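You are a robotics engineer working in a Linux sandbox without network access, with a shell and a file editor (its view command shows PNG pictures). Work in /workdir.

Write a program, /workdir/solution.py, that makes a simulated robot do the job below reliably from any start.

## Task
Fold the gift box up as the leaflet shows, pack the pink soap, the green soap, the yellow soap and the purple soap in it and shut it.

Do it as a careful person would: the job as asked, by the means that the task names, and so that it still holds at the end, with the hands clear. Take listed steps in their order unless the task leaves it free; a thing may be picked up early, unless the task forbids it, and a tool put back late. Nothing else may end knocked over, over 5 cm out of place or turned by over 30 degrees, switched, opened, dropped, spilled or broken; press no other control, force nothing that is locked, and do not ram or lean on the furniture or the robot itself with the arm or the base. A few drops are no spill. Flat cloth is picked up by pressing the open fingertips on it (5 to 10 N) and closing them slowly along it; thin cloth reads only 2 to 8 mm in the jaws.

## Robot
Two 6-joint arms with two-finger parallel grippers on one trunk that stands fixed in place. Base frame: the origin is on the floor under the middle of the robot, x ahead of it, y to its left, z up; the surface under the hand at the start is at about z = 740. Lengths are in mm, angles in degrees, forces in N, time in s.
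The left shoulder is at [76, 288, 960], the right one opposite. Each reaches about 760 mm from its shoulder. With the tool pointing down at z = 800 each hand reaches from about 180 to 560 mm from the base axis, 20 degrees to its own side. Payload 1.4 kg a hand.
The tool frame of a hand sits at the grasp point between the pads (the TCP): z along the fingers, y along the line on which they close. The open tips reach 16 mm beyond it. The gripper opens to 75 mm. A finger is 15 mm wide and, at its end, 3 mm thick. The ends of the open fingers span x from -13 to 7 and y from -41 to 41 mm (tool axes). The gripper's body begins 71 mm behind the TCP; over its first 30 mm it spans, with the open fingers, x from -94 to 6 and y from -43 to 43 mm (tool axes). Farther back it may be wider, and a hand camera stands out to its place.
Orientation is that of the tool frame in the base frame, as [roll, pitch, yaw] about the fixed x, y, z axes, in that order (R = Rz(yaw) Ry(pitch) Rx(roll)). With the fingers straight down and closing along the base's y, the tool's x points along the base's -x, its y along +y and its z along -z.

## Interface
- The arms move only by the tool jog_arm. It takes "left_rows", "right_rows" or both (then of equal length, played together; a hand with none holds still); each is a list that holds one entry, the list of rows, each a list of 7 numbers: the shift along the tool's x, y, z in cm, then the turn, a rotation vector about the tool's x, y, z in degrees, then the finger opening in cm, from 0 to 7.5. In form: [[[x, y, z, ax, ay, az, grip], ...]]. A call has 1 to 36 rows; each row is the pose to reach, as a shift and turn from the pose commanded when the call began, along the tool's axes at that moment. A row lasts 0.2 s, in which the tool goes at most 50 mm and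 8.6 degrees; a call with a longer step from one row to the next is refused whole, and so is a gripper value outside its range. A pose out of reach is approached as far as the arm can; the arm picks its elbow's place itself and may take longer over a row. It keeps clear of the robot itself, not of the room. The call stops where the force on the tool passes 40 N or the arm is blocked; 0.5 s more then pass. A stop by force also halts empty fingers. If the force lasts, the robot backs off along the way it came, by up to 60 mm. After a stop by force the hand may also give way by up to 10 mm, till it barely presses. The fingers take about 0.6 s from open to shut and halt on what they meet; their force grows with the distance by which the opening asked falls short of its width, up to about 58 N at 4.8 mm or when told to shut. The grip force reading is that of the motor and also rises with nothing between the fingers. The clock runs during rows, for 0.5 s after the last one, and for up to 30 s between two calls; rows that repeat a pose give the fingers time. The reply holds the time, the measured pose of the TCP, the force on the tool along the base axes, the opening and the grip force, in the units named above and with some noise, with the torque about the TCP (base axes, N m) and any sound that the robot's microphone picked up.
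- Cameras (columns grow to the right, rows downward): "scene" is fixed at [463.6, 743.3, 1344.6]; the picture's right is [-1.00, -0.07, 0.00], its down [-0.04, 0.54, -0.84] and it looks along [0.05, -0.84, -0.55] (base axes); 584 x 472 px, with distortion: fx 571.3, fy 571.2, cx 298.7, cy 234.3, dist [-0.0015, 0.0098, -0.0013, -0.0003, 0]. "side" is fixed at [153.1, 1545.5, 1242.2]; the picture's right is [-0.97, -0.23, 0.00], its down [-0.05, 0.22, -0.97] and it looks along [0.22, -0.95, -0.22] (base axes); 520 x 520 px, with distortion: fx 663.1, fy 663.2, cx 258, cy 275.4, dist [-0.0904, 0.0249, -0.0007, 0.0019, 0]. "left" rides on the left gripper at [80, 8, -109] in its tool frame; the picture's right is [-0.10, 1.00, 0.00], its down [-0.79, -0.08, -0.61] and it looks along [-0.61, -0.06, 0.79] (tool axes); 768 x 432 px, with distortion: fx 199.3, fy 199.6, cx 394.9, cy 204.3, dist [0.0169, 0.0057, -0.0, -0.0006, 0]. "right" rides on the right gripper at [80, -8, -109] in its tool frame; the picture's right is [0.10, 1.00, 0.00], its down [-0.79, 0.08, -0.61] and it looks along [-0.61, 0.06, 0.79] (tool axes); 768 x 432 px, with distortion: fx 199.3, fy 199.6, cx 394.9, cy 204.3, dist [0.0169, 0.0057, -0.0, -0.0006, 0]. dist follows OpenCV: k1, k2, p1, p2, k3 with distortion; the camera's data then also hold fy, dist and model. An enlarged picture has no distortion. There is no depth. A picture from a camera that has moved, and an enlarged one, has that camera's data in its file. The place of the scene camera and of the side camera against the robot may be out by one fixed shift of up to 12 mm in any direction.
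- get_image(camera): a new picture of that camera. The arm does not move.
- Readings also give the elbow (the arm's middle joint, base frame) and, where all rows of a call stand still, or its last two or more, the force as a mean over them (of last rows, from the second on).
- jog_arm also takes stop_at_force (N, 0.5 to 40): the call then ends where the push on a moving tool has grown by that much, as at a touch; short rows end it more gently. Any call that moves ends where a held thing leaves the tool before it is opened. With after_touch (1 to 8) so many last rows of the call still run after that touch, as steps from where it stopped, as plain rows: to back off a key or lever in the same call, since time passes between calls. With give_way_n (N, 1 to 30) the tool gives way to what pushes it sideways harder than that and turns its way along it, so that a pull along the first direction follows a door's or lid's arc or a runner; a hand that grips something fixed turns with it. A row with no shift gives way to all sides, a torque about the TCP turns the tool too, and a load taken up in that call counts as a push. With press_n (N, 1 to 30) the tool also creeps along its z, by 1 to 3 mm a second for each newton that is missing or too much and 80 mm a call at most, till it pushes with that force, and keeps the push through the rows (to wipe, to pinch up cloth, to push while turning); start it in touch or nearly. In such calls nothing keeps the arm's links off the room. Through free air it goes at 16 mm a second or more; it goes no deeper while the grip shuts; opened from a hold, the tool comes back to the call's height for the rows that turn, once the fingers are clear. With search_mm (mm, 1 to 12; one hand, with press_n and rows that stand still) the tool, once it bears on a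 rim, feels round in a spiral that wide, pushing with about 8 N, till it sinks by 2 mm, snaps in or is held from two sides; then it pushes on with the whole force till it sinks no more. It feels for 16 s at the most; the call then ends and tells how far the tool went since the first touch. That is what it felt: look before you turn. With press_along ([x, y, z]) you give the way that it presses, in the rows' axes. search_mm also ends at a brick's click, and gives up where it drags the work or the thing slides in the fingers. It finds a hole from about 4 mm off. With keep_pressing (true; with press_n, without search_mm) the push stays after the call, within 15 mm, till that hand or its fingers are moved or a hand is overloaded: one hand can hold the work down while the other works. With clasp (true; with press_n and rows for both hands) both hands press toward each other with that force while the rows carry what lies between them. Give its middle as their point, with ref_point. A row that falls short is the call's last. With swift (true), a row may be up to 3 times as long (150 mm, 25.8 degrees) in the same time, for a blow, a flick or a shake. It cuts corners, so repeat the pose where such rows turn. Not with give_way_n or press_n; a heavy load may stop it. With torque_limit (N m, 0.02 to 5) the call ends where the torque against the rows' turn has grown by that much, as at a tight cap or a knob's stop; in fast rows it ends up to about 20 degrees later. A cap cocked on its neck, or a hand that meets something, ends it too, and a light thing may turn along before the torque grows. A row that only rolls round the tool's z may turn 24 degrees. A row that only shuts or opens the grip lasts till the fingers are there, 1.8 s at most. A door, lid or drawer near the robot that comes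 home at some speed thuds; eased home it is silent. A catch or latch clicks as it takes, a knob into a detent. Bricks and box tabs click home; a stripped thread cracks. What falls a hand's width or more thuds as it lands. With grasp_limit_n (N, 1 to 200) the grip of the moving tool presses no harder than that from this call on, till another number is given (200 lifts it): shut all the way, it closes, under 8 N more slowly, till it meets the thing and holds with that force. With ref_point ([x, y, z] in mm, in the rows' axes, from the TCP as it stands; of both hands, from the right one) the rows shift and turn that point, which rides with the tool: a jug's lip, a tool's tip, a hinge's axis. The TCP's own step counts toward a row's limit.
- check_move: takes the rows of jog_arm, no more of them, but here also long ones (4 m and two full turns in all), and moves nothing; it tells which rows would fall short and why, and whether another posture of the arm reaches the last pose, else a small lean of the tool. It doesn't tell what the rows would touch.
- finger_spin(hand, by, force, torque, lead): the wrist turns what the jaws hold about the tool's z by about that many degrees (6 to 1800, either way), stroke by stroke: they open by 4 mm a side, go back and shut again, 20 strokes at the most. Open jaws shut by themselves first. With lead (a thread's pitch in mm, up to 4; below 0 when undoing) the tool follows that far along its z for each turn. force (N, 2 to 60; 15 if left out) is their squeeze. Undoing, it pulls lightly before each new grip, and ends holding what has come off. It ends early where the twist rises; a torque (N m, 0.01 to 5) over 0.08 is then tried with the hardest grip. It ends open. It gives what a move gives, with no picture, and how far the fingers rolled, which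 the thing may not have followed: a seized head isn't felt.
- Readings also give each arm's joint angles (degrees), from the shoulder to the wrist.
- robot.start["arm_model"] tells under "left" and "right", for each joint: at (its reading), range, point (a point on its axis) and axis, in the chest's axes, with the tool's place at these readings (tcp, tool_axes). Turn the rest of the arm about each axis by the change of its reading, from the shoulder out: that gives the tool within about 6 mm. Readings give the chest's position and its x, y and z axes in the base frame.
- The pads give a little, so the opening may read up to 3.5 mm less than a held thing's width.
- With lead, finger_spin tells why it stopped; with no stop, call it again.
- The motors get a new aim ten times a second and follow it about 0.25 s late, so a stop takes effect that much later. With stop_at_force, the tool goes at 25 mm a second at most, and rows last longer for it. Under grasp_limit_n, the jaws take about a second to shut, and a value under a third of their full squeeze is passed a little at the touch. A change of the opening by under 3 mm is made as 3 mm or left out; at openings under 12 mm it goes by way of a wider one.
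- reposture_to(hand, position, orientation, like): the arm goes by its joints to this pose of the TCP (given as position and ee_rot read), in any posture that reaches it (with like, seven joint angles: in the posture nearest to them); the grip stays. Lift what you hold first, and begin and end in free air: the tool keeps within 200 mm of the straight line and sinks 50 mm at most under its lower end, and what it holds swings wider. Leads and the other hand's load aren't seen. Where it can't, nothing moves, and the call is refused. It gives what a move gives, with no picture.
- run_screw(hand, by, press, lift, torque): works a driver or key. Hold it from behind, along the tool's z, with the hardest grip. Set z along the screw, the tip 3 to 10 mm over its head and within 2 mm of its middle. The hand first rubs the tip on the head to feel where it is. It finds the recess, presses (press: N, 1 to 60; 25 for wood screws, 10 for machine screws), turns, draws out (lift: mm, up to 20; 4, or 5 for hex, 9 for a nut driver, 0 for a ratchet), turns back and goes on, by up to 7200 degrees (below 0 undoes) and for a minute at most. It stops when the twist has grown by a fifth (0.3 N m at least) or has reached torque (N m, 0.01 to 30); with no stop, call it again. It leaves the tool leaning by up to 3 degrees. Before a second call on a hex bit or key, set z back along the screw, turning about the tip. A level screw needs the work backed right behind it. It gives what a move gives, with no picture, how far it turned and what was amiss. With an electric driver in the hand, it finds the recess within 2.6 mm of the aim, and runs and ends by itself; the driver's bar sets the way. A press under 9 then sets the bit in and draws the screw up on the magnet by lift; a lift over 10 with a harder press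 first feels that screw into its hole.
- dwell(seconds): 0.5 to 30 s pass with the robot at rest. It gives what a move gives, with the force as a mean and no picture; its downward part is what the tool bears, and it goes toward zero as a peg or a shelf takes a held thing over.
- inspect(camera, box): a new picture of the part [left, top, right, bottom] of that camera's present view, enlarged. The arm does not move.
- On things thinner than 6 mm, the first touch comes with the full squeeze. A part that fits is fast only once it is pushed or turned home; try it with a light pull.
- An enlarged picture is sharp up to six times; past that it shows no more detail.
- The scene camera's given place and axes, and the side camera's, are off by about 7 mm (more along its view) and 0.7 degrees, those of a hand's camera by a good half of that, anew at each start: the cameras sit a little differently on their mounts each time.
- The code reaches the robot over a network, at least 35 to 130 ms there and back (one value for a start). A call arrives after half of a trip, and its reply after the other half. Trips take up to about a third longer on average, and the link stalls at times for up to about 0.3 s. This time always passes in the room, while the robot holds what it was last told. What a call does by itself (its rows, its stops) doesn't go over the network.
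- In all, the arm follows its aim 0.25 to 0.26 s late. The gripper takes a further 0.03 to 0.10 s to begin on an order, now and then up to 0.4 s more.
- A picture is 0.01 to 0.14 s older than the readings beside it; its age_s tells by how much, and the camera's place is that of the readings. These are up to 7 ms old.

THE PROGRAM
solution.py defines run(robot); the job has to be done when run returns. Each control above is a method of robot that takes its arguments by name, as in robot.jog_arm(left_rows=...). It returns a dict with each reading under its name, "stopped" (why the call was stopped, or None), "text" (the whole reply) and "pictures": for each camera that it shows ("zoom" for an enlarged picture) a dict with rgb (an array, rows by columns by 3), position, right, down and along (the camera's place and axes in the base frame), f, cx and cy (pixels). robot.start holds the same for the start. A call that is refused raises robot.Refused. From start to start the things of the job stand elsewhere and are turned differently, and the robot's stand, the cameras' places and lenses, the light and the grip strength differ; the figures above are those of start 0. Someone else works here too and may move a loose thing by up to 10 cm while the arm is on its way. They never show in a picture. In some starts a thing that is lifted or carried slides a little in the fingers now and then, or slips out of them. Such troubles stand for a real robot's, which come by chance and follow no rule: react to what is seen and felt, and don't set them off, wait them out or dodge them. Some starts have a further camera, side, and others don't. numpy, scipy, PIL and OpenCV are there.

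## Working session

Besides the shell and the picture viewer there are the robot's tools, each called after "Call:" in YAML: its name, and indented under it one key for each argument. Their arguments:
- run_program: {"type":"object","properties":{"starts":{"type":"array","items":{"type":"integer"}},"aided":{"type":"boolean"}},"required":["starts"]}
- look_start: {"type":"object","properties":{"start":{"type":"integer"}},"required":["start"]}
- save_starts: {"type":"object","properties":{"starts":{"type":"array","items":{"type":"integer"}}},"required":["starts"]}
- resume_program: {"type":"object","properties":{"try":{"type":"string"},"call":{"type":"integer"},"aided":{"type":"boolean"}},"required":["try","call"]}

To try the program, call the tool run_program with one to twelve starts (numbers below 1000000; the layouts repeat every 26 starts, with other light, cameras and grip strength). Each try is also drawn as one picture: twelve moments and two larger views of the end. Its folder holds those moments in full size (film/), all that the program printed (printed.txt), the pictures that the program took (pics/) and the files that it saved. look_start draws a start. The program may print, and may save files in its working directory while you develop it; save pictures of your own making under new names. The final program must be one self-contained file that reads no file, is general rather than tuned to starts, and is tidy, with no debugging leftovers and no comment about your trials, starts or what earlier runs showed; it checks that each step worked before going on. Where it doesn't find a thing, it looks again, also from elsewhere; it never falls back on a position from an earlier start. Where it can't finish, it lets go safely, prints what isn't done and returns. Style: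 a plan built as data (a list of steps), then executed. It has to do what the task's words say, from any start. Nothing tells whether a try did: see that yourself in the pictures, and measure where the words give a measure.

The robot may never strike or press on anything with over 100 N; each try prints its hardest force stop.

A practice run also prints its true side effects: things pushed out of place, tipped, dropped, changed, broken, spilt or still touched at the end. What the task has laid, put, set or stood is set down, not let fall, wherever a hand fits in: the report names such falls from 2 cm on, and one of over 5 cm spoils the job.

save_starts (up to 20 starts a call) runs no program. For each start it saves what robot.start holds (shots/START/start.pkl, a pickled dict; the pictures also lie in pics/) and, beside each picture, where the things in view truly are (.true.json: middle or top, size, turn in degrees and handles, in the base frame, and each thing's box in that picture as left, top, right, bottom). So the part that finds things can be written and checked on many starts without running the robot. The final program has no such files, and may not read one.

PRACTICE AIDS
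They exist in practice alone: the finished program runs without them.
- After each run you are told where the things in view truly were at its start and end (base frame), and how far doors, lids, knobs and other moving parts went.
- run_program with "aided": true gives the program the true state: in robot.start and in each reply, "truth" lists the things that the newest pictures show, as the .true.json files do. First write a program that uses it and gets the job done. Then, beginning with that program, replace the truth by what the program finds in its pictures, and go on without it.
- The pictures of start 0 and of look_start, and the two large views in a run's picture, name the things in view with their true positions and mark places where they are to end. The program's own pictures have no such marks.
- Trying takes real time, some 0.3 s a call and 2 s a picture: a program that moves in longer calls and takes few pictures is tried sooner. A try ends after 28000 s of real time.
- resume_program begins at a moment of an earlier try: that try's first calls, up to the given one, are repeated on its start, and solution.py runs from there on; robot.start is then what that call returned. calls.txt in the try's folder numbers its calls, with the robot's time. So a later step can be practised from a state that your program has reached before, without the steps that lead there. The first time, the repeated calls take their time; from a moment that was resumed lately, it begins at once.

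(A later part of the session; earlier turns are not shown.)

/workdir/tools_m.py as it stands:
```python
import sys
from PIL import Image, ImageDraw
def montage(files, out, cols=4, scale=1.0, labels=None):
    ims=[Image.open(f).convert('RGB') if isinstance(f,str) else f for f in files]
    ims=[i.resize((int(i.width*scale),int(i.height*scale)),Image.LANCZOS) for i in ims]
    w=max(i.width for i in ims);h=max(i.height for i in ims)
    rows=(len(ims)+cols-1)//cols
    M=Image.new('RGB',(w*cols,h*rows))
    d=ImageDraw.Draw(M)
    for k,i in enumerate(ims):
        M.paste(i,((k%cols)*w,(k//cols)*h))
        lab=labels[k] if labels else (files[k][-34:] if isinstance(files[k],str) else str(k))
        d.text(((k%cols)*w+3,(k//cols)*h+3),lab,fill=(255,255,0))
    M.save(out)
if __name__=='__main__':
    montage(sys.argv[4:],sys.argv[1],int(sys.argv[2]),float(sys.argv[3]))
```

```bash
cd /workdir && cat src/h_folding.py
```

```text
# ---------------------------------------------------------------- the steps of the folding

# Points on the outside of two closed fingers, from their end; the first four are its corners.
NIB = np.array([(x, side * (2.5 + 0.18 * back), -back) for back in range(0, 48, 3)
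                for side in (-1, 1) for x in (-6 - 0.85 * back, 6)])
TILTS = list(itertools.product((90, 270), range(-30, 31, 10)))  # (closing, tilt) for leaning()


def sign_of(name):
    return 1 if name.startswith('right') else -1


def curl_of(box):
    return box.angles['wall top'] + box.angles['inner wall']


def is_rolled(box):
    return box.angles['front wall'] > 80 and curl_of(box) > 160


def contact(angles, name, place, axes):
    """With closed fingers ending by a place on a panel, the point of them that touches it."""
    nib = NIB @ axes.T @ panel_frame(angles, name)[0]
    on_panel = panel_at(nib + vec(*place, 0)) == INDEX[name]
    on_panel[:4] = True
    return nib[on_panel][nib[on_panel, 2].argmax()]


def touching(angles, name, place, axes, push=0.0, off=0.0):
    """Closed fingers that push on the outside of a panel, or keep so far off it."""
    turn, origin = panel_frame(angles, name)
    depth = CARD / 2 + off + contact(angles, name, place, axes)[2]
    return Aim(origin + turn @ vec(*place, -depth), axes, force=push * turn[:, 2])


def standing(point, axes, push=0.0):
    """Closed fingers that press down on a level spot."""
    return Aim(point - UP * (NIB[:4] @ axes[2]).min(), axes, force=-UP * push)


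def above(aim, height):
    return aim.unloaded().shifted(UP * height)


def front_grip(x, closing, tilt):
    """Fingers shut on the rolled front wall."""
    return Aim(vec(x, -58.3, 22), leaning(0, 0, closing, tilt))


def side_grip(side, along, tilt, flip, angle=88.0):
    """Fingers shut on a side that stands at an angle, as deep as the ears let their slanted edges."""
    axes, origin = panel_frame({side: angle}, side)
    c, s = cos_sin(tilt)
    aim = Aim(ZERO, tool_axes(axes @ vec(-sign_of(side) * c, s, 0), axes[:, 2])).flipped(flip)
    toward = -np.sign(aim.axes[1, 0])
    out = max(112, 136 - (50 - toward * along) * np.tan(np.radians(49 + toward * tilt)))
    return aim.shifted(origin + axes @ vec(out * sign_of(side), along, 0))


def side_ways(box, side, places=(0,), tilts=(0, -15, 15, -30, 30), more=lambda grip: []):
    ways = []
    for detail in itertools.product([side], places, tilts, (False, True)):
        grip, upright = side_grip(*detail, box.angles[side]).but(gap=35), side_grip(*detail)
        cost = 0.1 * abs(detail[2] - tilts[0]) + 0.25 * (upright.point[2] - 27)
        ways.append(Way(cost, [grip.drawn_back(45), grip, *more(upright)], detail))
    return ways


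def take_side(work, hand):
    """Grip a side and stand it upright."""
    hand.grasp(side_grip(*hand.way.detail, work.box.angles[hand.way.detail[0]]))
    grip = side_grip(*hand.way.detail)
    hand.follow(grip)
    if hand.arm.gap > 7:
        raise Setback('the side is not between the fingers')
    return grip


class Step:
    """A step of the plan.

    done() tells whether it still needs doing. options() lists how it could be done, each
    as the ways of one hand, or of a hand before and a hand behind the box. act() does it
    with the hands at the first aims of their ways, and leaves them clear of the box.
    loose has lists of the folds that the box may have afterwards, whether it works or not.
    """
    loose = ()
    most_tries = 5
    in_turn = False  # whether the later steps of its stage have to wait for it

    def prepare(self, work):
        """Find out what options() needs to know."""

    def fetch(self, work, *hands):
        """Take up what the hands are to bring to the box."""

    def check(self, work):
        """See what has come of a try."""
        work.look(*self.loose)


@dataclass(frozen=True, eq=False)
class Slide(Step):
    """Slide the box through some poses, by a side if one stands and else by pressing on it."""
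    turning: bool
    poses: np.ndarray = None

    def options(self, work):
        if self.turning:
            return [([way for side in ('left side', 'right side') if work.box.angles[side] > 55
                      for way in side_ways(work.box, side)],)]
        tips = [standing(vec(0, along, CARD), leaning(toward, 15, closing), 8)
                for along in (25,) for toward in range(0, 360, 90) for closing in range(0, 360, 90)]
        return [([Way(0, [above(tip, 30), tip], (tip,)) for tip in tips],)]

    def act(self, work, hand):
        shifts = np.unwrap(self.poses - self.poses[0], period=360, axis=0)
        shifts[1:-1] = (shifts[:-2] + shifts[1:-1] + shifts[2:]) / 3
        poses = work.box.pose + shifts
        if self.turning:
            grip = take_side(work, hand)
            way = [grip.placed(*placement(pose)) for pose in poses]
        else:
            tip, = hand.way.detail
            hand.press(tip)
            way = []
            for pose, heading in zip(poses, np.gradient(poses, axis=0)):
                aim = tip.placed(*placement(pose))
                way.append(aim.but(force=aim.force + 4.4 * heading / norm(heading)))
        work.move({hand.arm: way})
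        work.box = Box(poses[-1], work.box.angles)
        hand.let_go(30 if self.turning else 0)


@dataclass(frozen=True)
class Pinch(Step):
    """Crease a panel that hangs on one which lies on the table.

    One fingertip pins the lying panel while the other pushes the edge in and up. Card
    springs back, so this takes several strokes; the last folds it as far as `over`.
    """
    name: str
    along: float
    length: float
    squeeze: float
    over: float
    rest: float
    most_tries = 10

    def __str__(self):
        return f'fold the {self.name} up'

    @property
    def loose(self):
        return [any_angle(self.name)]

    def done(self, work):
        return work.box.angles[self.name] >= self.rest

    def aim(self, flip, inset, lean, gap, press=0.0, outer=0.0, told=None, inward=0.0):
        """The inner tip on the card, inset from the crease, and the outer raised by the lean."""
        _, crease, axis, _ = PANELS[self.name]
        out = np.cross(UP, axis)
        c, s = cos_sin(lean)
        return Aim(crease + Y * self.along - out * inset + UP * CARD,
                   tool_axes(out * s - UP * c, out * c + UP * s), told or gap, TIP - Y * gap / 2,
                   -UP * (press + outer) - out * inward,
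                   np.cross(out * gap, -UP * outer) / 1000).flipped(flip)

    def stance(self, angle):
        """How far out and how high the panel's edge is, and where the inner tip goes."""
        c, s = cos_sin(angle)
        out = max(self.length * c, 0) + CARD / 2 * s
        return out, self.length * s, min(69 - out, self.length + 16)

    def forces(self, effort=1.0):
        """Squeeze, press on the inner tip and push toward it."""
        squeeze = self.squeeze * effort
        return squeeze, 10 + 1.08 * squeeze, 0.36 * squeeze

    def folding(self, flip, inset, angle):
        """The outer tip on the face of the panel, which is folded over to an angle."""
        _, press, inward = self.forces()
        c, s = cos_sin(angle)
        radius = min(28, 0.45 * inset + 3)
        x, z = inset + radius * c + CARD / 2 * s, radius * s - CARD / 2 * (1 + c)
        gap = np.hypot(x, z)
        return self.aim(flip, inset, np.degrees(np.arctan2(z, x)), gap, 0.8 * press,
                        told=gap - 2, inward=inward / 2)

    def options(self, work):
        _, height, inset = self.stance(work.box.angles[self.name])
        _, press, inward = self.forces()
        ways = []
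        for flip in (False, True):
            aims = [self.aim(flip, inset, lean, 75, press, inward=inward) for lean in (-2, 22)]
            last = self.folding(flip, max(inset, self.stance(55)[2]), 125)
            ways.append(Way(0, [above(aims[0], height + 15), *aims, last], (flip,)))
        return [(ways,)]

    def act(self, work, hand):
        def aim(*values, **more):
            return self.aim(*hand.way.detail, inset, *values, **more)

        def spanning(lean):
            c, s = cos_sin(lean)
            gap = inset * c + np.sqrt(max(0, self.length ** 2 - (height + inset * s + CARD / 2) ** 2))
            return aim(lean, gap, press, told=gap - 15, inward=inward)

        before = work.box.angles[self.name]
        out, height, inset = self.stance(before)
        squeeze, press, inward = self.forces((1, 1.15, 0.9, 1.3)[work.setbacks[self] % 4])
        hand.press(aim(-2, 75, 9, 9))
        dev.note('down', hand)  #D
        hand.tie(aim(-2, 75), turn=True)
        if before < 40:
            hand.follow(aim(-2, 75, press, 3), *[aim(-2, 72, press, 3, 60, inward)] * 3,
                        grasp_limit_n=squeeze + 2)
            dev.note('squeezed', hand, (self.name,))  #D
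            gap = min(75, hand.arm.gap + 1.5)
            inset = gap - out
            hand.tie(aim(-2, gap))
            hand.follow(*map(spanning, np.linspace(0, 22, 12)), grasp_limit_n=squeeze)
            if before > 14:
                gap = (inset + 4) / cos_sin(22)[0]
                hand.follow(aim(22, gap, press, told=gap - 2, inward=inward), step=4)
        else:
            upright = aim(8, inset + 8, 0.8 * press, told=inset + 6, inward=inward / 2)
            over = [self.folding(*hand.way.detail, inset, angle)
                    for angle in np.linspace(min(115, self.over), self.over, 5)]
            hand.follow(upright, *over, grasp_limit_n=16, step=6)
        work.wait(3)
        dev.note('held', hand, (self.name,))  #D
        hand.tie(aim(21, hand.arm.gap))
        hand.follow(aim(21, 75, 0.6 * press), grasp_limit_n=200, step=4)
        hand.tie(aim(21, 75))
        hand.follow(aim(21, 75), above(aim(10, 75), 65), step=25)


@dataclass(frozen=True)
class Ear(Step):
    """Sweep an ear in as far as `over` with closed fingers while the other hand holds the box.

    That bends a free side out, so the fingers then push it upright again.
    """
    name: str
    over: float
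    rest: float

    def __str__(self):
        return f'fold the {self.name} in'

    @property
    def side(self):
        return PANELS[self.name][0]

    @property
    def loose(self):
        return [any_angle(self.name)]

    @property
    def end(self):
        return -1 if 'front' in self.name else 1

    def done(self, work):
        return work.box.angles[self.name] >= self.rest and work.box.angles[self.side] >= 72

    def spot(self, box, angle):
        """The folds at which the ear is met at an angle, and the place on it to push."""
        side = np.interp(angle, [0, 10, 90, 150, 165], [box.angles[self.side], 84, 82, 76, 71])
        place = (sign_of(self.name) * np.interp(angle, [30, 120], [104, 114]),
                 self.end * np.interp(angle, [0, 70], [110 - 2 * self.end, 100]))
        return {self.name: angle, self.side: 87 if is_rolled(box) else side}, self.name, place

    def sweep(self, box, axes, count):
        begin = box.angles[self.name]
        aims = [touching(*self.spot(box, angle), axes) for angle in np.linspace(begin, self.over, count)]
        near = touching(*self.spot(box, begin), axes, off=10)
        return [above(near, 50), near, *aims]

    def nudge(self, box, axes):
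        upright = touching({self.side: 94}, self.side, (124 * sign_of(self.name), 25 * self.end), axes, 3)
        near = upright.unloaded().shifted(vec(42 * sign_of(self.name), 0, -5))
        return [] if is_rolled(box) else [near, upright]

    def leverage(self, box, axes, angle):
        """How much a push tips the side over for what it folds the ear."""
        angles, name, place = self.spot(box, angle)
        angles[self.side] = 87 if angle < 90 else angles[self.side]
        x, y = abs(contact(angles, name, place, axes)[:2] + place)
        return (x - 86.5) / (y - 58)

    def options(self, work):
        box, sweeps = work.box, []
        for toward, lean, closing in itertools.product(range(0, 360, 45), (12, 24), range(0, 360, 45)):
            axes = leaning(toward, lean, closing)
            early, later, last = (self.leverage(box, axes, angle) for angle in (5, 25, self.over))
            cost = 8 * last + 0.1 * lean + (0 if is_rolled(box) else 25 * max(early, later))
            sweeps.append((cost, axes))
        least = min(cost for cost, _ in sweeps)
        sweeps = [Way(cost - least, self.sweep(box, axes, 3) + self.nudge(box, axes), (axes,))
                  for cost, axes in sweeps if cost < least + 9]
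        return [(sweeps, self.holds(box))[::-self.end]]

    def holds(self, box):
        """The ways to pin the far end of the blank, or to grip the front wall once it is rolled."""
        if is_rolled(box):
            grips = [front_grip(-50 * sign_of(self.name), *detail) for detail in TILTS]
            return [Way(0.1 * abs(tilt), [grip.but(gap=35).drawn_back(50), grip], (grip,))
                    for grip, (_, tilt) in zip(grips, TILTS)]
        ways = []
        for off, lean, closing in itertools.product((-40, 0, 40), (10, 25), range(0, 360, 45)):
            pin = standing(vec(0, -128 * self.end, CARD), leaning(off - 90 * self.end, lean, closing), 20)
            ways.append(Way(0.03 * abs(off), [above(pin, 30), pin], (pin,)))
        return ways

    def act(self, work, *hands):
        sweeper, holder = hands[::-self.end]
        (axes,), (hold,) = sweeper.way.detail, holder.way.detail
        (holder.grasp if is_rolled(work.box) else holder.press)(hold)
        if work.box.angles[self.name] < self.rest + 4:
            aims = self.sweep(work.box, axes, 14)
            sweeper.follow(*aims[:2], step=15)
            sweeper.follow(*aims[2:4], step=5)
            sweeper.follow(*aims[4:])
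            work.wait(3)
            dev.note('swept', sweeper, (self.name, self.side))  #D
            back = [touching(*self.spot(work.box, angle), axes) for angle in np.linspace(self.over, 80, 8)]
            sweeper.follow(*back, above(back[-1], 50))
            work.box = work.box.bent({self.name: 0.66 * (self.over - 25)})
        if nudge := self.nudge(work.box, axes):
            near, upright = nudge
            sweeper.follow(above(near, 30), near)
            sweeper.follow(upright, upright, step=6)
            dev.note('nudged', sweeper, (self.name, self.side))  #D
            sweeper.follow(near, above(near, 30))
            work.box = work.box.bent({self.side: 79.0})
        holder.let_go(holder.way.aims[0].gap)


def roll_folds(wall, curl):
    top = min(max(curl / 2, curl - 11), 90)
    return {'front wall': wall, 'wall top': top, 'inner wall': curl - top}


def raising(x, closing, tilt, wall, off=0.0):
    """Closed fingers that push the front wall up to an angle by the far end of its card."""
    axes = leaning(-90, np.interp(wall, [20, 60], [40, 30]), closing, tilt)
    push = 0 if off else np.interp(wall, [70, 80, 91], [2.5, 3, 5.5])
    return touching(roll_folds(wall, 4 if off else 22), 'inner wall', (x, -144), axes, push, off)
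< truncated lines 353-401 >
...     grip = take_side(work, holder)
        holder.follow(above(grip, 38))
        lifter.follow(*under[:2])
        lifter.follow_with(holder, [grip, grip.but(force=-20 * UP)], under[2], step=8)
        dev.note('under', lifter, ROLLED)  #D
        lifter.follow(*(raising(*detail, wall) for wall in range(21, 92, 10)), step=8)
        work.wait(2)
        dev.note('up', lifter, ROLLED)  #D
        back = [raising(*detail, wall, off) for wall, off in ((80, 1), (65, 1), (48, 8))]
        lifter.follow(*back, back[-1].shifted(-25 * Y))
        holder.let_go()
        work.box = work.box.bent({'front wall': 50.0, 'wall top': 2.0, 'inner wall': 2.0})


@dataclass(frozen=True)
class Roll(Step):
    """Roll the end of the front wall in over the ears, while the other hand holds a side.

    At the end the roll is squeezed and the hand rocked toward the lid, which drags the
    inner wall down and its tabs into their slots.
    """
    loose = FrontWall.loose

    def __str__(self):
        return 'roll the front wall over the ears'

    def done(self, work):
        hopeful = work.clicks or work.tries[Lock()] < work.tries[self]
        return hopeful and is_rolled(work.box)

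    def righting(self, box, x, closing, tilt):
        """The aims that stand the wall upright and bring its end level, by how curled that is."""
        wall = min(box.angles['front wall'], 70)
        if curl_of(box) < 70:
            near = raising(x, closing, tilt, wall, 12)
            pushes = [raising(x, closing, tilt, wall + (91 - wall) * part) for part in np.linspace(0, 1, 5)]
            pushes[:2] = [aim.but(force=aim.force * part) for aim, part in zip(pushes, (0.2, 0.6))]
            curling = self.curling(x, closing, tilt)[:3]
            return [aim.but(gap=curling[0].gap, at=curling[0].at)
                    for aim in (near.shifted(-12 * Y), near, *pushes)] + curling
        low = np.clip(48 * cos_sin(wall)[1] - 6, 8, 30)
        return [Aim(vec(x, y, z), leaning(-90, lean, closing, tilt), gap,
                    TIP - Y * cos_sin(closing)[1] * gap / 2, push * Y)
                for y, z, lean, gap, push in (
                    (-122, low + 45, 38, 75, 0), (-122, low, 38, 75, 0), (-104, low, 38, 75, 0),
                    (-88, 30, 38, 75, 2), (-75, 37, 38, 75, 3), (-63, 41, 38, 75, 5),
                    (-63, 41, 38, 45, 5), (-63, 37, 25, 42, 5))]

    def curling(self, x, closing, tilt):
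        """The aims that roll the card in with the inner finger, while the outer backs the wall."""
        aims = []
        for curl, lean, spare, push in ((40, 30, 15, 7), (65, 28, 15, 7), (90, 25, 18, 7), (105, 20, 6, 7),
                                        (120, 15, 0, 7), (135, 10, -3, 7), (150, 5, -3, 0)):
            turn, origin = panel_frame(roll_folds(90, curl), 'inner wall')
            point = origin + turn @ vec(x, np.interp(curl, [40, 90], [-143, -146]), -CARD / 2)
            gap = 45 if curl < 80 else (point[1] + 63) / cos_sin(lean)[0]
            tip = TIP + Y * cos_sin(closing)[1] * (gap + max(0, spare)) / 2
            aims.append(Aim(point, leaning(-90, lean, closing, tilt), gap + spare, tip,
                            push * (turn[:, 2] if curl <= 100 else -UP)))
        return aims

    @staticmethod
    def squeezing(x, closing, tilt, lean, press=0.0, torque=0.0):
        """The roll between the fingers, with the hand rocked toward the lid."""
        return Aim(vec(x, -58.3 - 0.18 * lean, 28), leaning(90, lean, closing, tilt),
                   force=-UP * press, torque=-X * torque)

    def options(self, work):
        def aims(*detail):
            first = self.righting(work.box, *detail)
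            return [*first[:2], first[-4], first[-3], first[-1], self.curling(*detail)[5],
                    self.squeezing(*detail, 9, 16, 1.5)]

        # Tilted any farther, the fingers would rest their slanted edges on a side.
        return front_options(work.box, aims, (0, -25), [each for each in TILTS if each[1] <= 20], 0)

    def act(self, work, roller, holder):
        holder.follow(take_side(work, holder).but(force=-20 * UP))
        roller.follow(*self.righting(work.box, *roller.way.detail), step=8)
        dev.tab('90', roller)  #D
        if norm(roller.short()) > 22:
            raise Setback('the finger has slipped off the card')
        with suppress(Slip):
            roller.follow(*self.curling(*roller.way.detail)[3:], step=4, grasp_limit_n=25)
        dev.tab('curled', roller)  #D
        shut = False
        for _ in range(6):
            shut = self.squeeze(roller, 0 if shut else 8) and self.rock(work, roller)
            if work.clicks >= 2:
                break
        roller.follow(above(self.squeezing(*roller.way.detail, 0).but(gap=28), 45), grasp_limit_n=200)
        dev.tab('out', roller)  #D
        holder.let_go()
        work.box = work.box.bent({'front wall': 90.0, 'wall top': 80.0, 'inner wall': 99.0})

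    def squeeze(self, hand, lean):
        """Shut the roll, with an upward pull that lifts its tabs over the base. Tells if it shut."""
        aims = [self.squeezing(*hand.way.detail, lean * part, -2).shifted(-4 * UP)
                for part in (1, 0.5, 0, 0, 0)]
        with suppress(Slip):
            hand.follow(aims[0].unloaded().but(gap=26).shifted(Y * lean / 2), step=4)
        with suppress(Slip):
            hand.follow(*aims[1:], grasp_limit_n=200)
        dev.tab('shut', hand)  #D
        if not 6 < hand.arm.gap < 30:
            raise Setback('the roll is not between the fingers')
        return hand.arm.gap < 12

    def rock(self, work, hand):
        """Rock the squeezed roll toward the lid; then open the fingers and stand them upright."""
        def squeezing(*values):
            return self.squeezing(*hand.way.detail, *values)

        frame = hand.frame
        hand.tie(squeezing(0))
        hand.follow(squeezing(0, 16))
        torque = 0.3 + 0.062 * np.clip(TABLE + RIM - hand.arm.actual().point[2], 12, 30)
        for lean in (6, 9, 12):
            rocked = squeezing(lean, 16, torque)
            hand.follow(rocked, rocked, turn=2)
            dev.tab('rocked %d' % lean, hand)  #D
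            if work.clicks >= 2:
                break
        hand.follow(rocked.but(force=ZERO))
        hand.follow(*[rocked.but(force=ZERO, torque=rocked.torque * part, gap=28) for part in (1, 0.7, 0)])
        dev.tab('opened', hand)  #D
        hand.frame = frame
        hand.follow(squeezing(0).but(gap=28))
        return True


@dataclass(frozen=True)
class Lock(Step):
    """Press the roll home; both of its tabs must have clicked into their slots."""
    loose = Roll.loose

    def __str__(self):
        return 'click the tabs into their slots'

    def done(self, work):
        wanted = 2 if work.tries[self] < 3 else 1
        return work.tries[self] and work.clicks >= wanted and Roll().done(work)

    def options(self, work):
        x = (0, 45, -45)[work.tries[self] % 3] if work.clicks else 0
        tips = [standing(vec(x, -57, RIM), leaning(toward, lean, closing), 26)
                for closing in (0, 180) for toward, lean in ((90, 5), (0, 10), (180, 10), (-90, 10))]
        return [([Way(0, [above(tip, 25), tip], (tip,)) for tip in tips],)] if Roll().done(work) else []

    def act(self, work, hand):
        tip, = hand.way.detail
        hand.press(tip)
        work.wait(1)
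        dev.tab('pressed', hand)  #D
        hand.let_go(0)
        work.box = work.box.bent({'wall top': 88.0, 'inner wall': 91.0})


@dataclass(frozen=True)
class BackWall(Step):
    """Raise the back wall.

    The hand in front tips the box by its front wall, so that the other can get a
    fingertip under the lid, and then holds it down.
    """
    loose = [[{'back wall': wall, 'lid': lid}
              for wall in np.arange(1, 62, 6.0) for lid in np.arange(1, 62, 6.0)]]
    in_turn = True

    def __str__(self):
        return 'raise the back wall'

    def done(self, work):
        return work.box.angles['back wall'] > 30

    @staticmethod
    def grips(closing, tilt):
        """The front wall held as the box lies, and with the box tipped forward."""
        grip = front_grip(0, closing, tilt)
        pivot, turn = -63 * Y, rot(14 * X)
        return grip, grip.placed(pivot - turn @ pivot + 3 * UP, turn)

    @staticmethod
    def strokes(box, closing, tilt):
        """The aims that go under the lid, and those that raise it, ever nearer to its crease."""
        low = leaning(90, 40, closing, tilt)
        under = [Aim(vec(0, 250, 10), low), Aim(vec(0, 206, 10), low),
                 Aim(vec(0, 203, 16), low, force=UP - Y)]
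        up = []
        for wall in np.linspace(14, 86, 7):
            lid = min(9 + wall / 12 + 1.3 * box.angles['lid'], 75)
            out, push = (np.interp(wall + lid, [23, 50, 79, 102], values)
                         for values in ([92, 80, 42, 26], [1.5, 2, 2.5, 3.5]))
            up.append(touching({'back wall': wall, 'lid': lid}, 'lid', (0, 109.6 + out), low, push))
        return under, up

    def options(self, work):
        holds, lifts = [], []
        for detail in TILTS:
            (grip, tipped), (under, up) = self.grips(*detail), self.strokes(work.box, *detail)
            aims = [grip.but(gap=35).drawn_back(50), grip.but(force=-10 * UP), tipped]
            holds.append(Way(0.2 * abs(detail[1]), aims, detail))
            aims = [above(under[0], 70).shifted(25 * Y), up[3], under[0], up[-1]]
            lifts.append(Way(0.2 * abs(detail[1]), aims, detail))
        return [(holds, lifts)]

    def act(self, work, holder, lifter):
        grip, tipped = self.grips(*holder.way.detail)
        under, up = self.strokes(work.box, *lifter.way.detail)
        holder.grasp(grip)
        holder.follow(tipped)
        lifter.follow(under[0].shifted(25 * Y), *under[:2])
        lifter.follow_with(holder, [grip, grip.but(force=-10 * UP)], under[2], step=8)
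        lifter.follow(*up, step=8)
        work.wait(3)
        dev.note('up', lifter, LIDDED)  #D
        lifter.follow(up[-2].unloaded(), up[-3].unloaded(), up[-3].unloaded().shifted(90 * Y), step=10)
        holder.let_go()
        work.box = work.box.bent({'back wall': 45.0, 'lid': 10.0})


class Shut(Step):
    """Bring the lid over, tuck its flap in behind the front wall and press it home.

    The hand in front first holds the box and then pushes on the flap. The hand behind
    ends with both fingertips on the lid, the rear one holding the box down.
    """
    loose = [[{'back wall': wall, 'lid': lid, 'flap': 86.0 if wall + lid > 160 else 62.0}
              for wall in np.arange(8, 91, 10.0) for lid in np.arange(4, 95, 8.0)]]
    WALL = 88  # the back wall's angle meanwhile
    REAR, SPAN = 122.0, 62.0  # the rear fingertip's place on the flat lid, and the fingers' opening

    def __str__(self):
        return 'shut the lid'

    def done(self, work):
        return work.box.angles['back wall'] + work.box.angles['lid'] > 175

    def raised(self, slope):
        return {'back wall': self.WALL, 'lid': 180 - self.WALL - slope}

    def tucking(self, closing, tilt):
        """The aim that holds the box, and those that push the flap in as the lid sinks."""
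        axes = leaning(-90, 45, closing, tilt)
        pushes = [touching({**self.raised(slope), 'flap': flap}, 'flap', (0, 222.6 + out), axes, push, off)
                  for slope, flap, out, push, off in (
                      (28, 57, 26, 0, 12), (28, 60, 26, 0.5, 0), (28, 80, 26, 3, 0),
                      (27, 103, 27, 5.5, 0), (21, 101, 25, 5.8, 0), (14, 99, 21, 6.5, 0))]
        return Aim(vec(0, -58, RIM + 1), axes, force=2 * Y - 12 * UP), pushes

    def astride(self, closing, tilt, slope, pull, press, push):
        """Both tips on the lid: the rear one pulls and presses, the other pushes on the lid."""
        turn, origin = panel_frame(self.raised(slope), 'lid')
        tip = TIP + Y * cos_sin(closing)[1] * (self.SPAN / 2 + 1.2)
        return Aim(origin + turn @ vec(0, self.REAR, -CARD / 2), leaning(90, slope, closing, tilt),
                   self.SPAN, tip, turn[:, 2] * push - Y * pull - UP * press,
                   np.cross(turn[:, 1] * (self.SPAN + 2.4), turn[:, 2] * push) / 1000)

    def swinging(self, box, closing, tilt):
        """The aims that swing the lid over the box with one tip, and set the other on it."""
        aims = []
        for wall, lid, lean, push, off in (
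                (min(45, box.angles['back wall']), 8, 60, 0, 15), (55, 14, 56, 1, 0),
                (70, 24, 48, 1.7, 0), (82, 36, 40, 2, 0), (87, 50, 32, 2.3, 0), (87, 64, 26, 2.5, 0)):
            turn, origin = panel_frame({'back wall': wall, 'lid': lid}, 'lid')
            tip = TIP - Y * cos_sin(closing)[1] * (self.SPAN / 2 + 1.2)
            aims.append(Aim(origin + turn @ vec(0, self.REAR + self.SPAN + 2.4, -CARD / 2 - off),
                            leaning(90, lean, closing, tilt), self.SPAN, tip, push * turn[:, 2]))
        return [aims[0].shifted(30 * Y), *aims,
                self.astride(closing, tilt, 28, 0.5, 3, 1.7), self.astride(closing, tilt, 28, 1.2, 9, 0.7)]

    def options(self, work):
        tucks, swings = [], []
        for detail in TILTS:
            (hold, pushes), aims = self.tucking(*detail), self.swinging(work.box, *detail)
            tucks.append(Way(0.2 * abs(detail[1]), [above(hold, 25), hold, pushes[0], pushes[3]], detail))
            aims = [*aims[:2], aims[4], aims[-1], self.astride(*detail, 0, 0, 4, 7)]
            if abs(detail[1]) <= 10:
                swings.append(Way(0.5 * abs(detail[1]), aims, detail))
        return [(tucks, swings)]

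    def act(self, work, tucker, closer):
        def astride(*values):
            return self.astride(*closer.way.detail, *values)

        hold, pushes = self.tucking(*tucker.way.detail)
        tucker.press(hold)
        closer.follow(*self.swinging(work.box, *closer.way.detail), step=8)
        dev.note('swung', closer, LIDDED)  #D
        tucker.follow(hold.unloaded(), hold.unloaded().shifted(vec(0, -35, 2)),
                      pushes[0].shifted(vec(0, -25, -5)), pushes[0])
        for push, slope in zip(pushes[1:], (28, 28, 27, 21, 14)):
            if closer.short()[2] > 10 or tucker.short()[1] < -14:
                raise Setback('a finger has slipped off the lid')
            pull = max(1.2, 0.6 * push.force[1])
            tucker.follow_with(closer, [astride(slope, pull, 9, 1.1)], push, step=5)
            dev.note('push', tucker, LIDDED)  #D
        away = [pushes[-1].unloaded().shifted(shift) for shift in (vec(0, -4, 1), vec(0, -50, 30))]
        tucker.follow_with(closer, [astride(13, 0, 9, 3)] * 2, *away, step=8)
        dev.note('out', closer, LIDDED)  #D
        closer.follow(astride(6, 0, 6, 5), astride(0, 0, 4, 7), step=4, turn=2)
        work.wait(3)
        dev.note('home', closer, LIDDED)  #D
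        closer.let_go(self.SPAN)
        work.box = work.box.bent({'back wall': 88.0, 'lid': 92.0, 'flap': 86.0})
```

```bash
cd /workdir && python3 tmp/sheet.py runs/075_start139 1110 1300 && ls runs/075_start139 && cat tmp/sheet.py && cat tmp/pre2.py
```

```text
604 604
28
calls.txt
film
film.png
pics
printed.txt
solution.py
# contact sheet of the pictures of a run: sheet.py dir t0 t1 [camera]
import sys,json,glob
import numpy as np
from PIL import Image,ImageDraw
d,t0,t1=sys.argv[1],float(sys.argv[2]),float(sys.argv[3]); cams=sys.argv[4] if len(sys.argv)>4 else 'slr'
calls=[l.split() for l in open(d+'/calls.txt')]
ins=[(int(c[0]),float(c[1])) for c in calls if c[3]=='inspect']
files=sorted(glob.glob(d+'/pics/*_zoom.png'),key=lambda f:int(f.split('/')[-1].split('_')[0]))
print(len(ins),len(files))
out=[]
for (n,t),f in zip(ins,files):
    if t0<=t<=t1:
        j=json.load(open(f[:-3]+'json'))
        p=j['position']
        cam='s' if p[2]>1250 else 'h'
        if cam=='s' and 's' in cams or cam=='h' and ('l' in cams or 'r' in cams):
            out.append((n,t,f))
W,H=(320,240) if len(out)<=30 else (256,192)
cols=5 if len(out)<=30 else 6
im=Image.new('RGB',(W*cols,H*((len(out)+cols-1)//cols)))
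for k,(n,t,f) in enumerate(out):
    a=Image.open(f).convert('RGB');a.thumbnail((W,H));dr=ImageDraw.Draw(a);dr.text((2,2),f'{n} {t:.0f}s {f[-12:-9]}',fill=(255,255,0))
    im.paste(a,(W*(k%cols),H*(k//cols)))
im.save('/workdir/tmp/o.png');print(len(out))
import glob,pickle,json,time,sys
class _D:
    def __getattr__(s,n): return lambda *a,**k:None
dev=_D()
for f in sorted(glob.glob('/workdir/src/[a-y]_*.py')): exec(compile(open(f).read(),f,'exec'))
np.set_printoptions(suppress=True,precision=1,linewidth=200)
sys.path.insert(0,'/workdir')
from tools_m import montage
from PIL import Image
def overlay(view,box,k=1):
    im=(255*(np.clip(view.rgb,0,255)/255)**.8).astype(np.uint8);im[view.clear<.5]=im[view.clear<.5]//2+np.array([0,0,70],np.uint8)
    im=cv2.resize(im,None,fx=k,fy=k)
    f=view.edges(box.panels(),EVERY_EDGE,1.6,3) if box is not None else None
    if f:
        for u,c in zip(view.pixels(f[1]),f[-1]): cv2.circle(im,tuple(np.round((u+.5)*k-.5).astype(int)),1,(0,255,0) if c>.55 else (255,0,0),-1)
    return Image.fromarray(im)
def truebox(truth):
    TN={'lid flap':'flap','right lid wing':'right wing','left lid wing':'left wing'}
    A={TN.get(t['name'][9:],t['name'][9:]):t['now'] for t in truth if 'now' in t and t['name'].startswith('gift')}
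    P=[vec(*t['centre'][:2],t['yaw']) for t in truth if t['name']=='gift box']
    return Box(P[0] if P else None,A)
def loadview(d,n):
    v=pickle.load(open(f'{d}/v{n:03d}.pkl','rb'));pic={**v['pic'],'rgb':cv2.imdecode(v['pic']['rgb'],1)}
    w=View(pic,v['eye'],v['axes'],v['balls'],v['slack']);w.meta=v;w.raw=pic['rgb'];return w
def hist(d):
    f=open(d+'/hist.pkl','rb');o=[]
    while 1:
        try:o.append(pickle.load(f))
        except EOFError:return o
def start_of(d): return pickle.load(open('/workdir/shots/%d/start.pkl'%(int(d.split('start')[1].split('_')[0].strip('/'))%26),'rb'))
TRUE={0:(457,23,77),1:(432,251,0),2:(391,85,-64),3:(444,163,23),4:(421,198,48),5:(440,179,-9),6:(402,166,21),7:(490,179,-90),8:(437,77,-89),9:(417,64,5),10:(470,127,79),11:(577,180,41),12:(432,240,-13),13:(454,32,5),14:(505,203,132),15:(499,68,-8),16:(532,185,-67),17:(481,248,95),18:(452,226,32),19:(477,80,-42),20:(494,29,-27),21:(415,97,-96),22:(401,130,-90),23:(475,98,102),24:(502,113,-23),25:(475,129,-21)}
```

View /workdir/tmp/o.png

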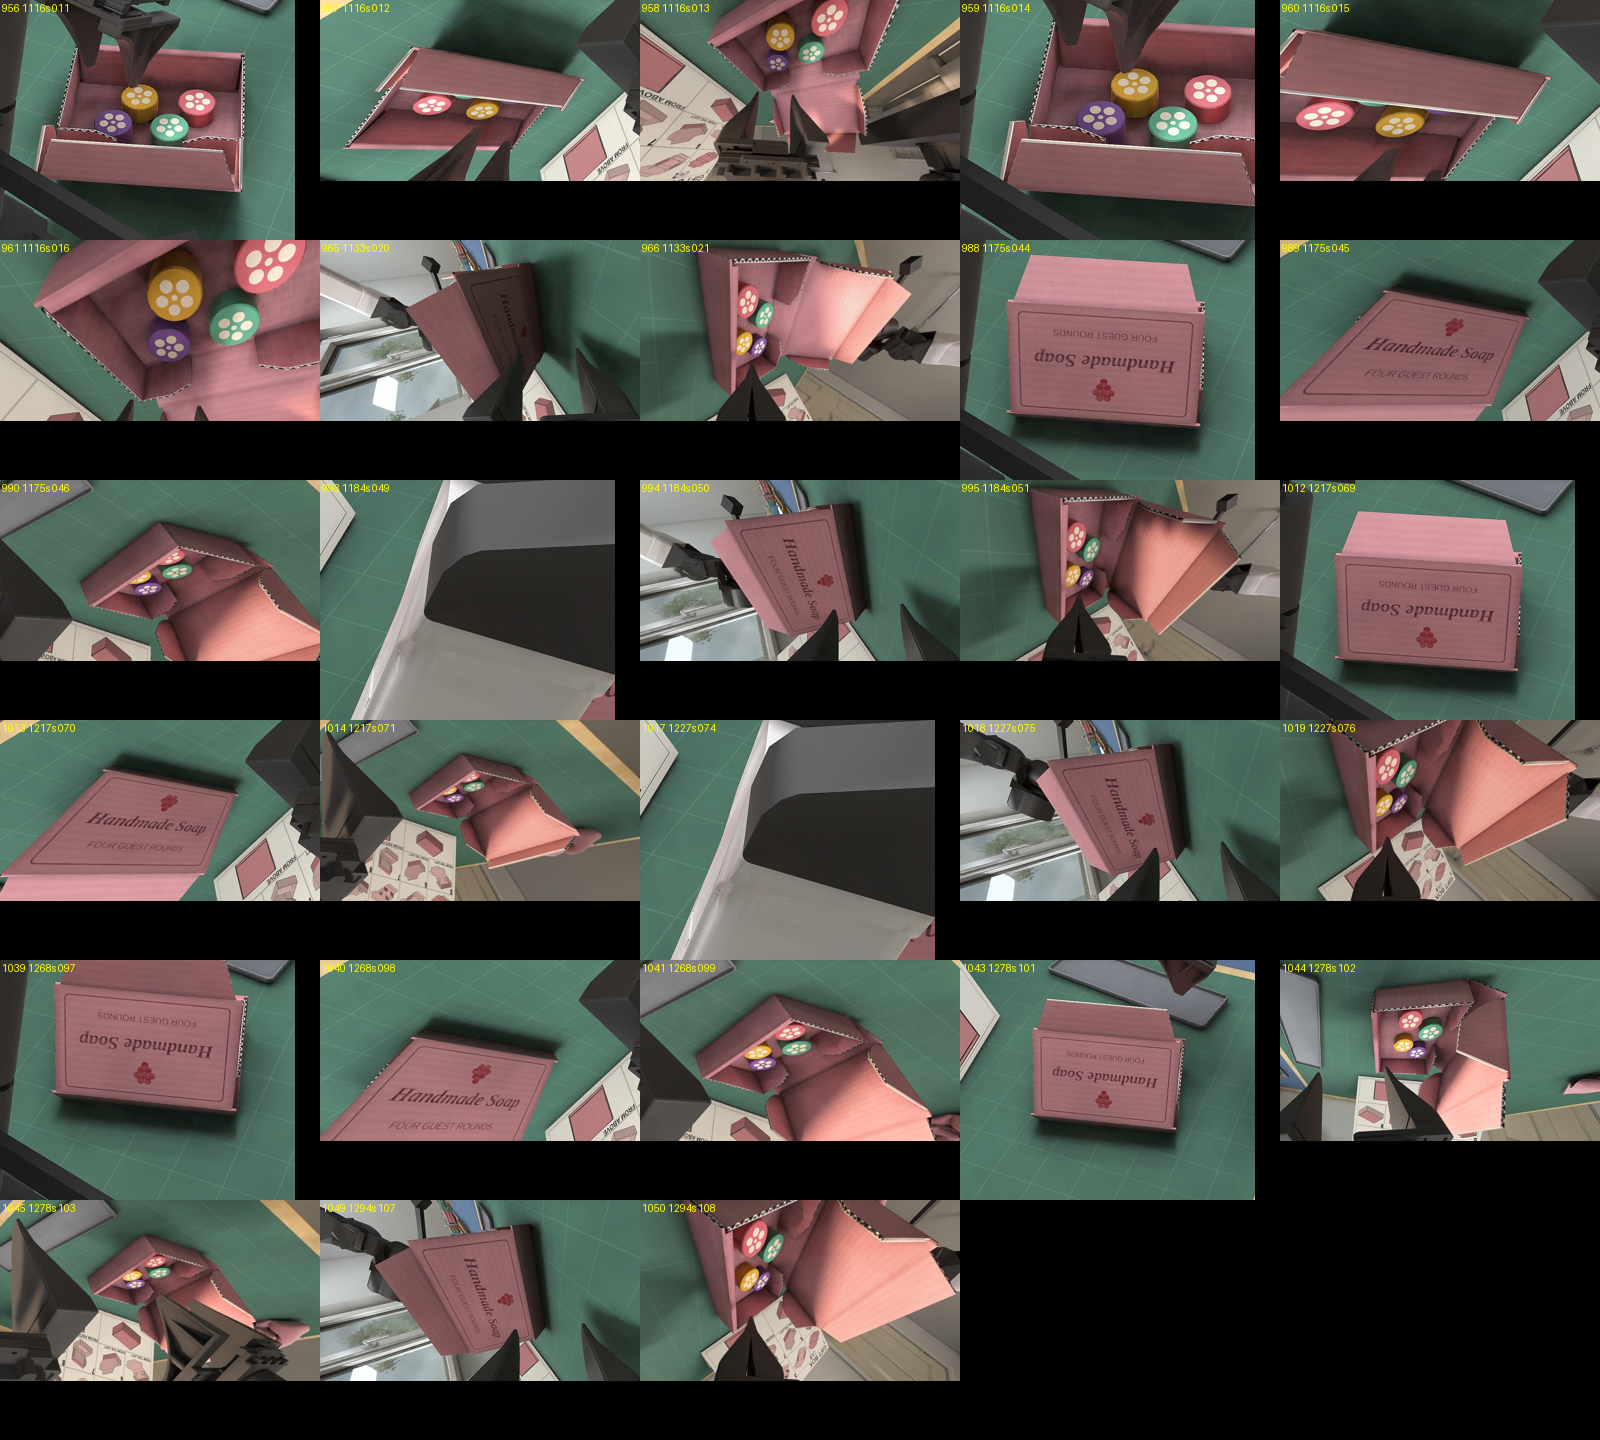

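```bash
cd /workdir && ls runs/075_start139/film && sed -n 955,1045p runs/075_start139/calls.txt | cut -c1-220
```

```text
00_0s.png
01_60s.png
02_100s.png
03_172s.png
04_272s.png
05_387s.png
06_599s.png
07_784s.png
08_967s.png
09_1195s.png
10_1400s.png
11_1653s.png
955 1115.7 s jog_arm
956 1115.8 s inspect
957 1115.9 s inspect
958 1116.0 s inspect
959 1116.1 s inspect
960 1116.2 s inspect
961 1116.3 s inspect
962 1122.0 s jog_arm
963 1126.0 s jog_arm
964 1132.9 s jog_arm
965 1132.9 s inspect
966 1133.0 s inspect
967 1133.9 s jog_arm
968 1134.9 s jog_arm
969 1135.8 s jog_arm
970 1136.8 s jog_arm
971 1137.6 s jog_arm
972 1139.6 s jog_arm
973 1146.6 s jog_arm
974 1149.6 s jog_arm
975 1150.8 s jog_arm
976 1151.7 s jog_arm
977 1152.9 s jog_arm
978 1153.9 s jog_arm
979 1154.9 s jog_arm
980 1157.0 s jog_arm
981 1159.3 s jog_arm
982 1162.9 s dwell
983 1163.9 s jog_arm
984 1164.6 s jog_arm
985 1165.6 s jog_arm
986 1170.7 s jog_arm
987 1174.5 s jog_arm
988 1174.6 s inspect
989 1174.7 s inspect
990 1174.8 s inspect
991 1179.2 s jog_arm
992 1184.0 s jog_arm
993 1184.1 s inspect
994 1184.2 s inspect
995 1184.3 s inspect
996 1185.2 s jog_arm
997 1185.9 s jog_arm
998 1187.9 s jog_arm
999 1194.9 s jog_arm
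1000 1197.9 s jog_arm
1001 1199.1 s jog_arm
1002 1200.2 s jog_arm
1003 1201.3 s jog_arm
1004 1202.3 s jog_arm
1005 1203.6 s jog_arm
1006 1204.6 s jog_arm
1007 1205.3 s jog_arm
1008 1206.5 s jog_arm
1009 1207.5 s jog_arm
1010 1212.7 s jog_arm
1011 1217.0 s jog_arm
1012 1217.0 s inspect
1013 1217.1 s inspect
1014 1217.2 s inspect
1015 1222.1 s jog_arm
1016 1227.0 s jog_arm
1017 1227.0 s inspect
1018 1227.1 s inspect
1019 1227.2 s inspect
1020 1228.2 s jog_arm
1021 1229.2 s jog_arm
1022 1229.9 s jog_arm
1023 1231.9 s jog_arm
1024 1238.9 s jog_arm
1025 1241.9 s jog_arm
1026 1243.1 s jog_arm
1027 1244.0 s jog_arm
1028 1245.2 s jog_arm
1029 1246.2 s jog_arm
1030 1247.4 s jog_arm
1031 1249.5 s jog_arm
1032 1251.7 s jog_arm
1033 1255.3 s dwell
1034 1256.3 s jog_arm
1035 1257.0 s jog_arm
1036 1258.0 s jog_arm
1037 1263.1 s jog_arm
1038 1267.7 s jog_arm
1039 1267.8 s inspect
1040 1267.9 s inspect
1041 1268.0 s inspect
1042 1277.8 s jog_arm
1043 1277.8 s inspect
1044 1278.0 s inspect
1045 1278.0 s inspect
```

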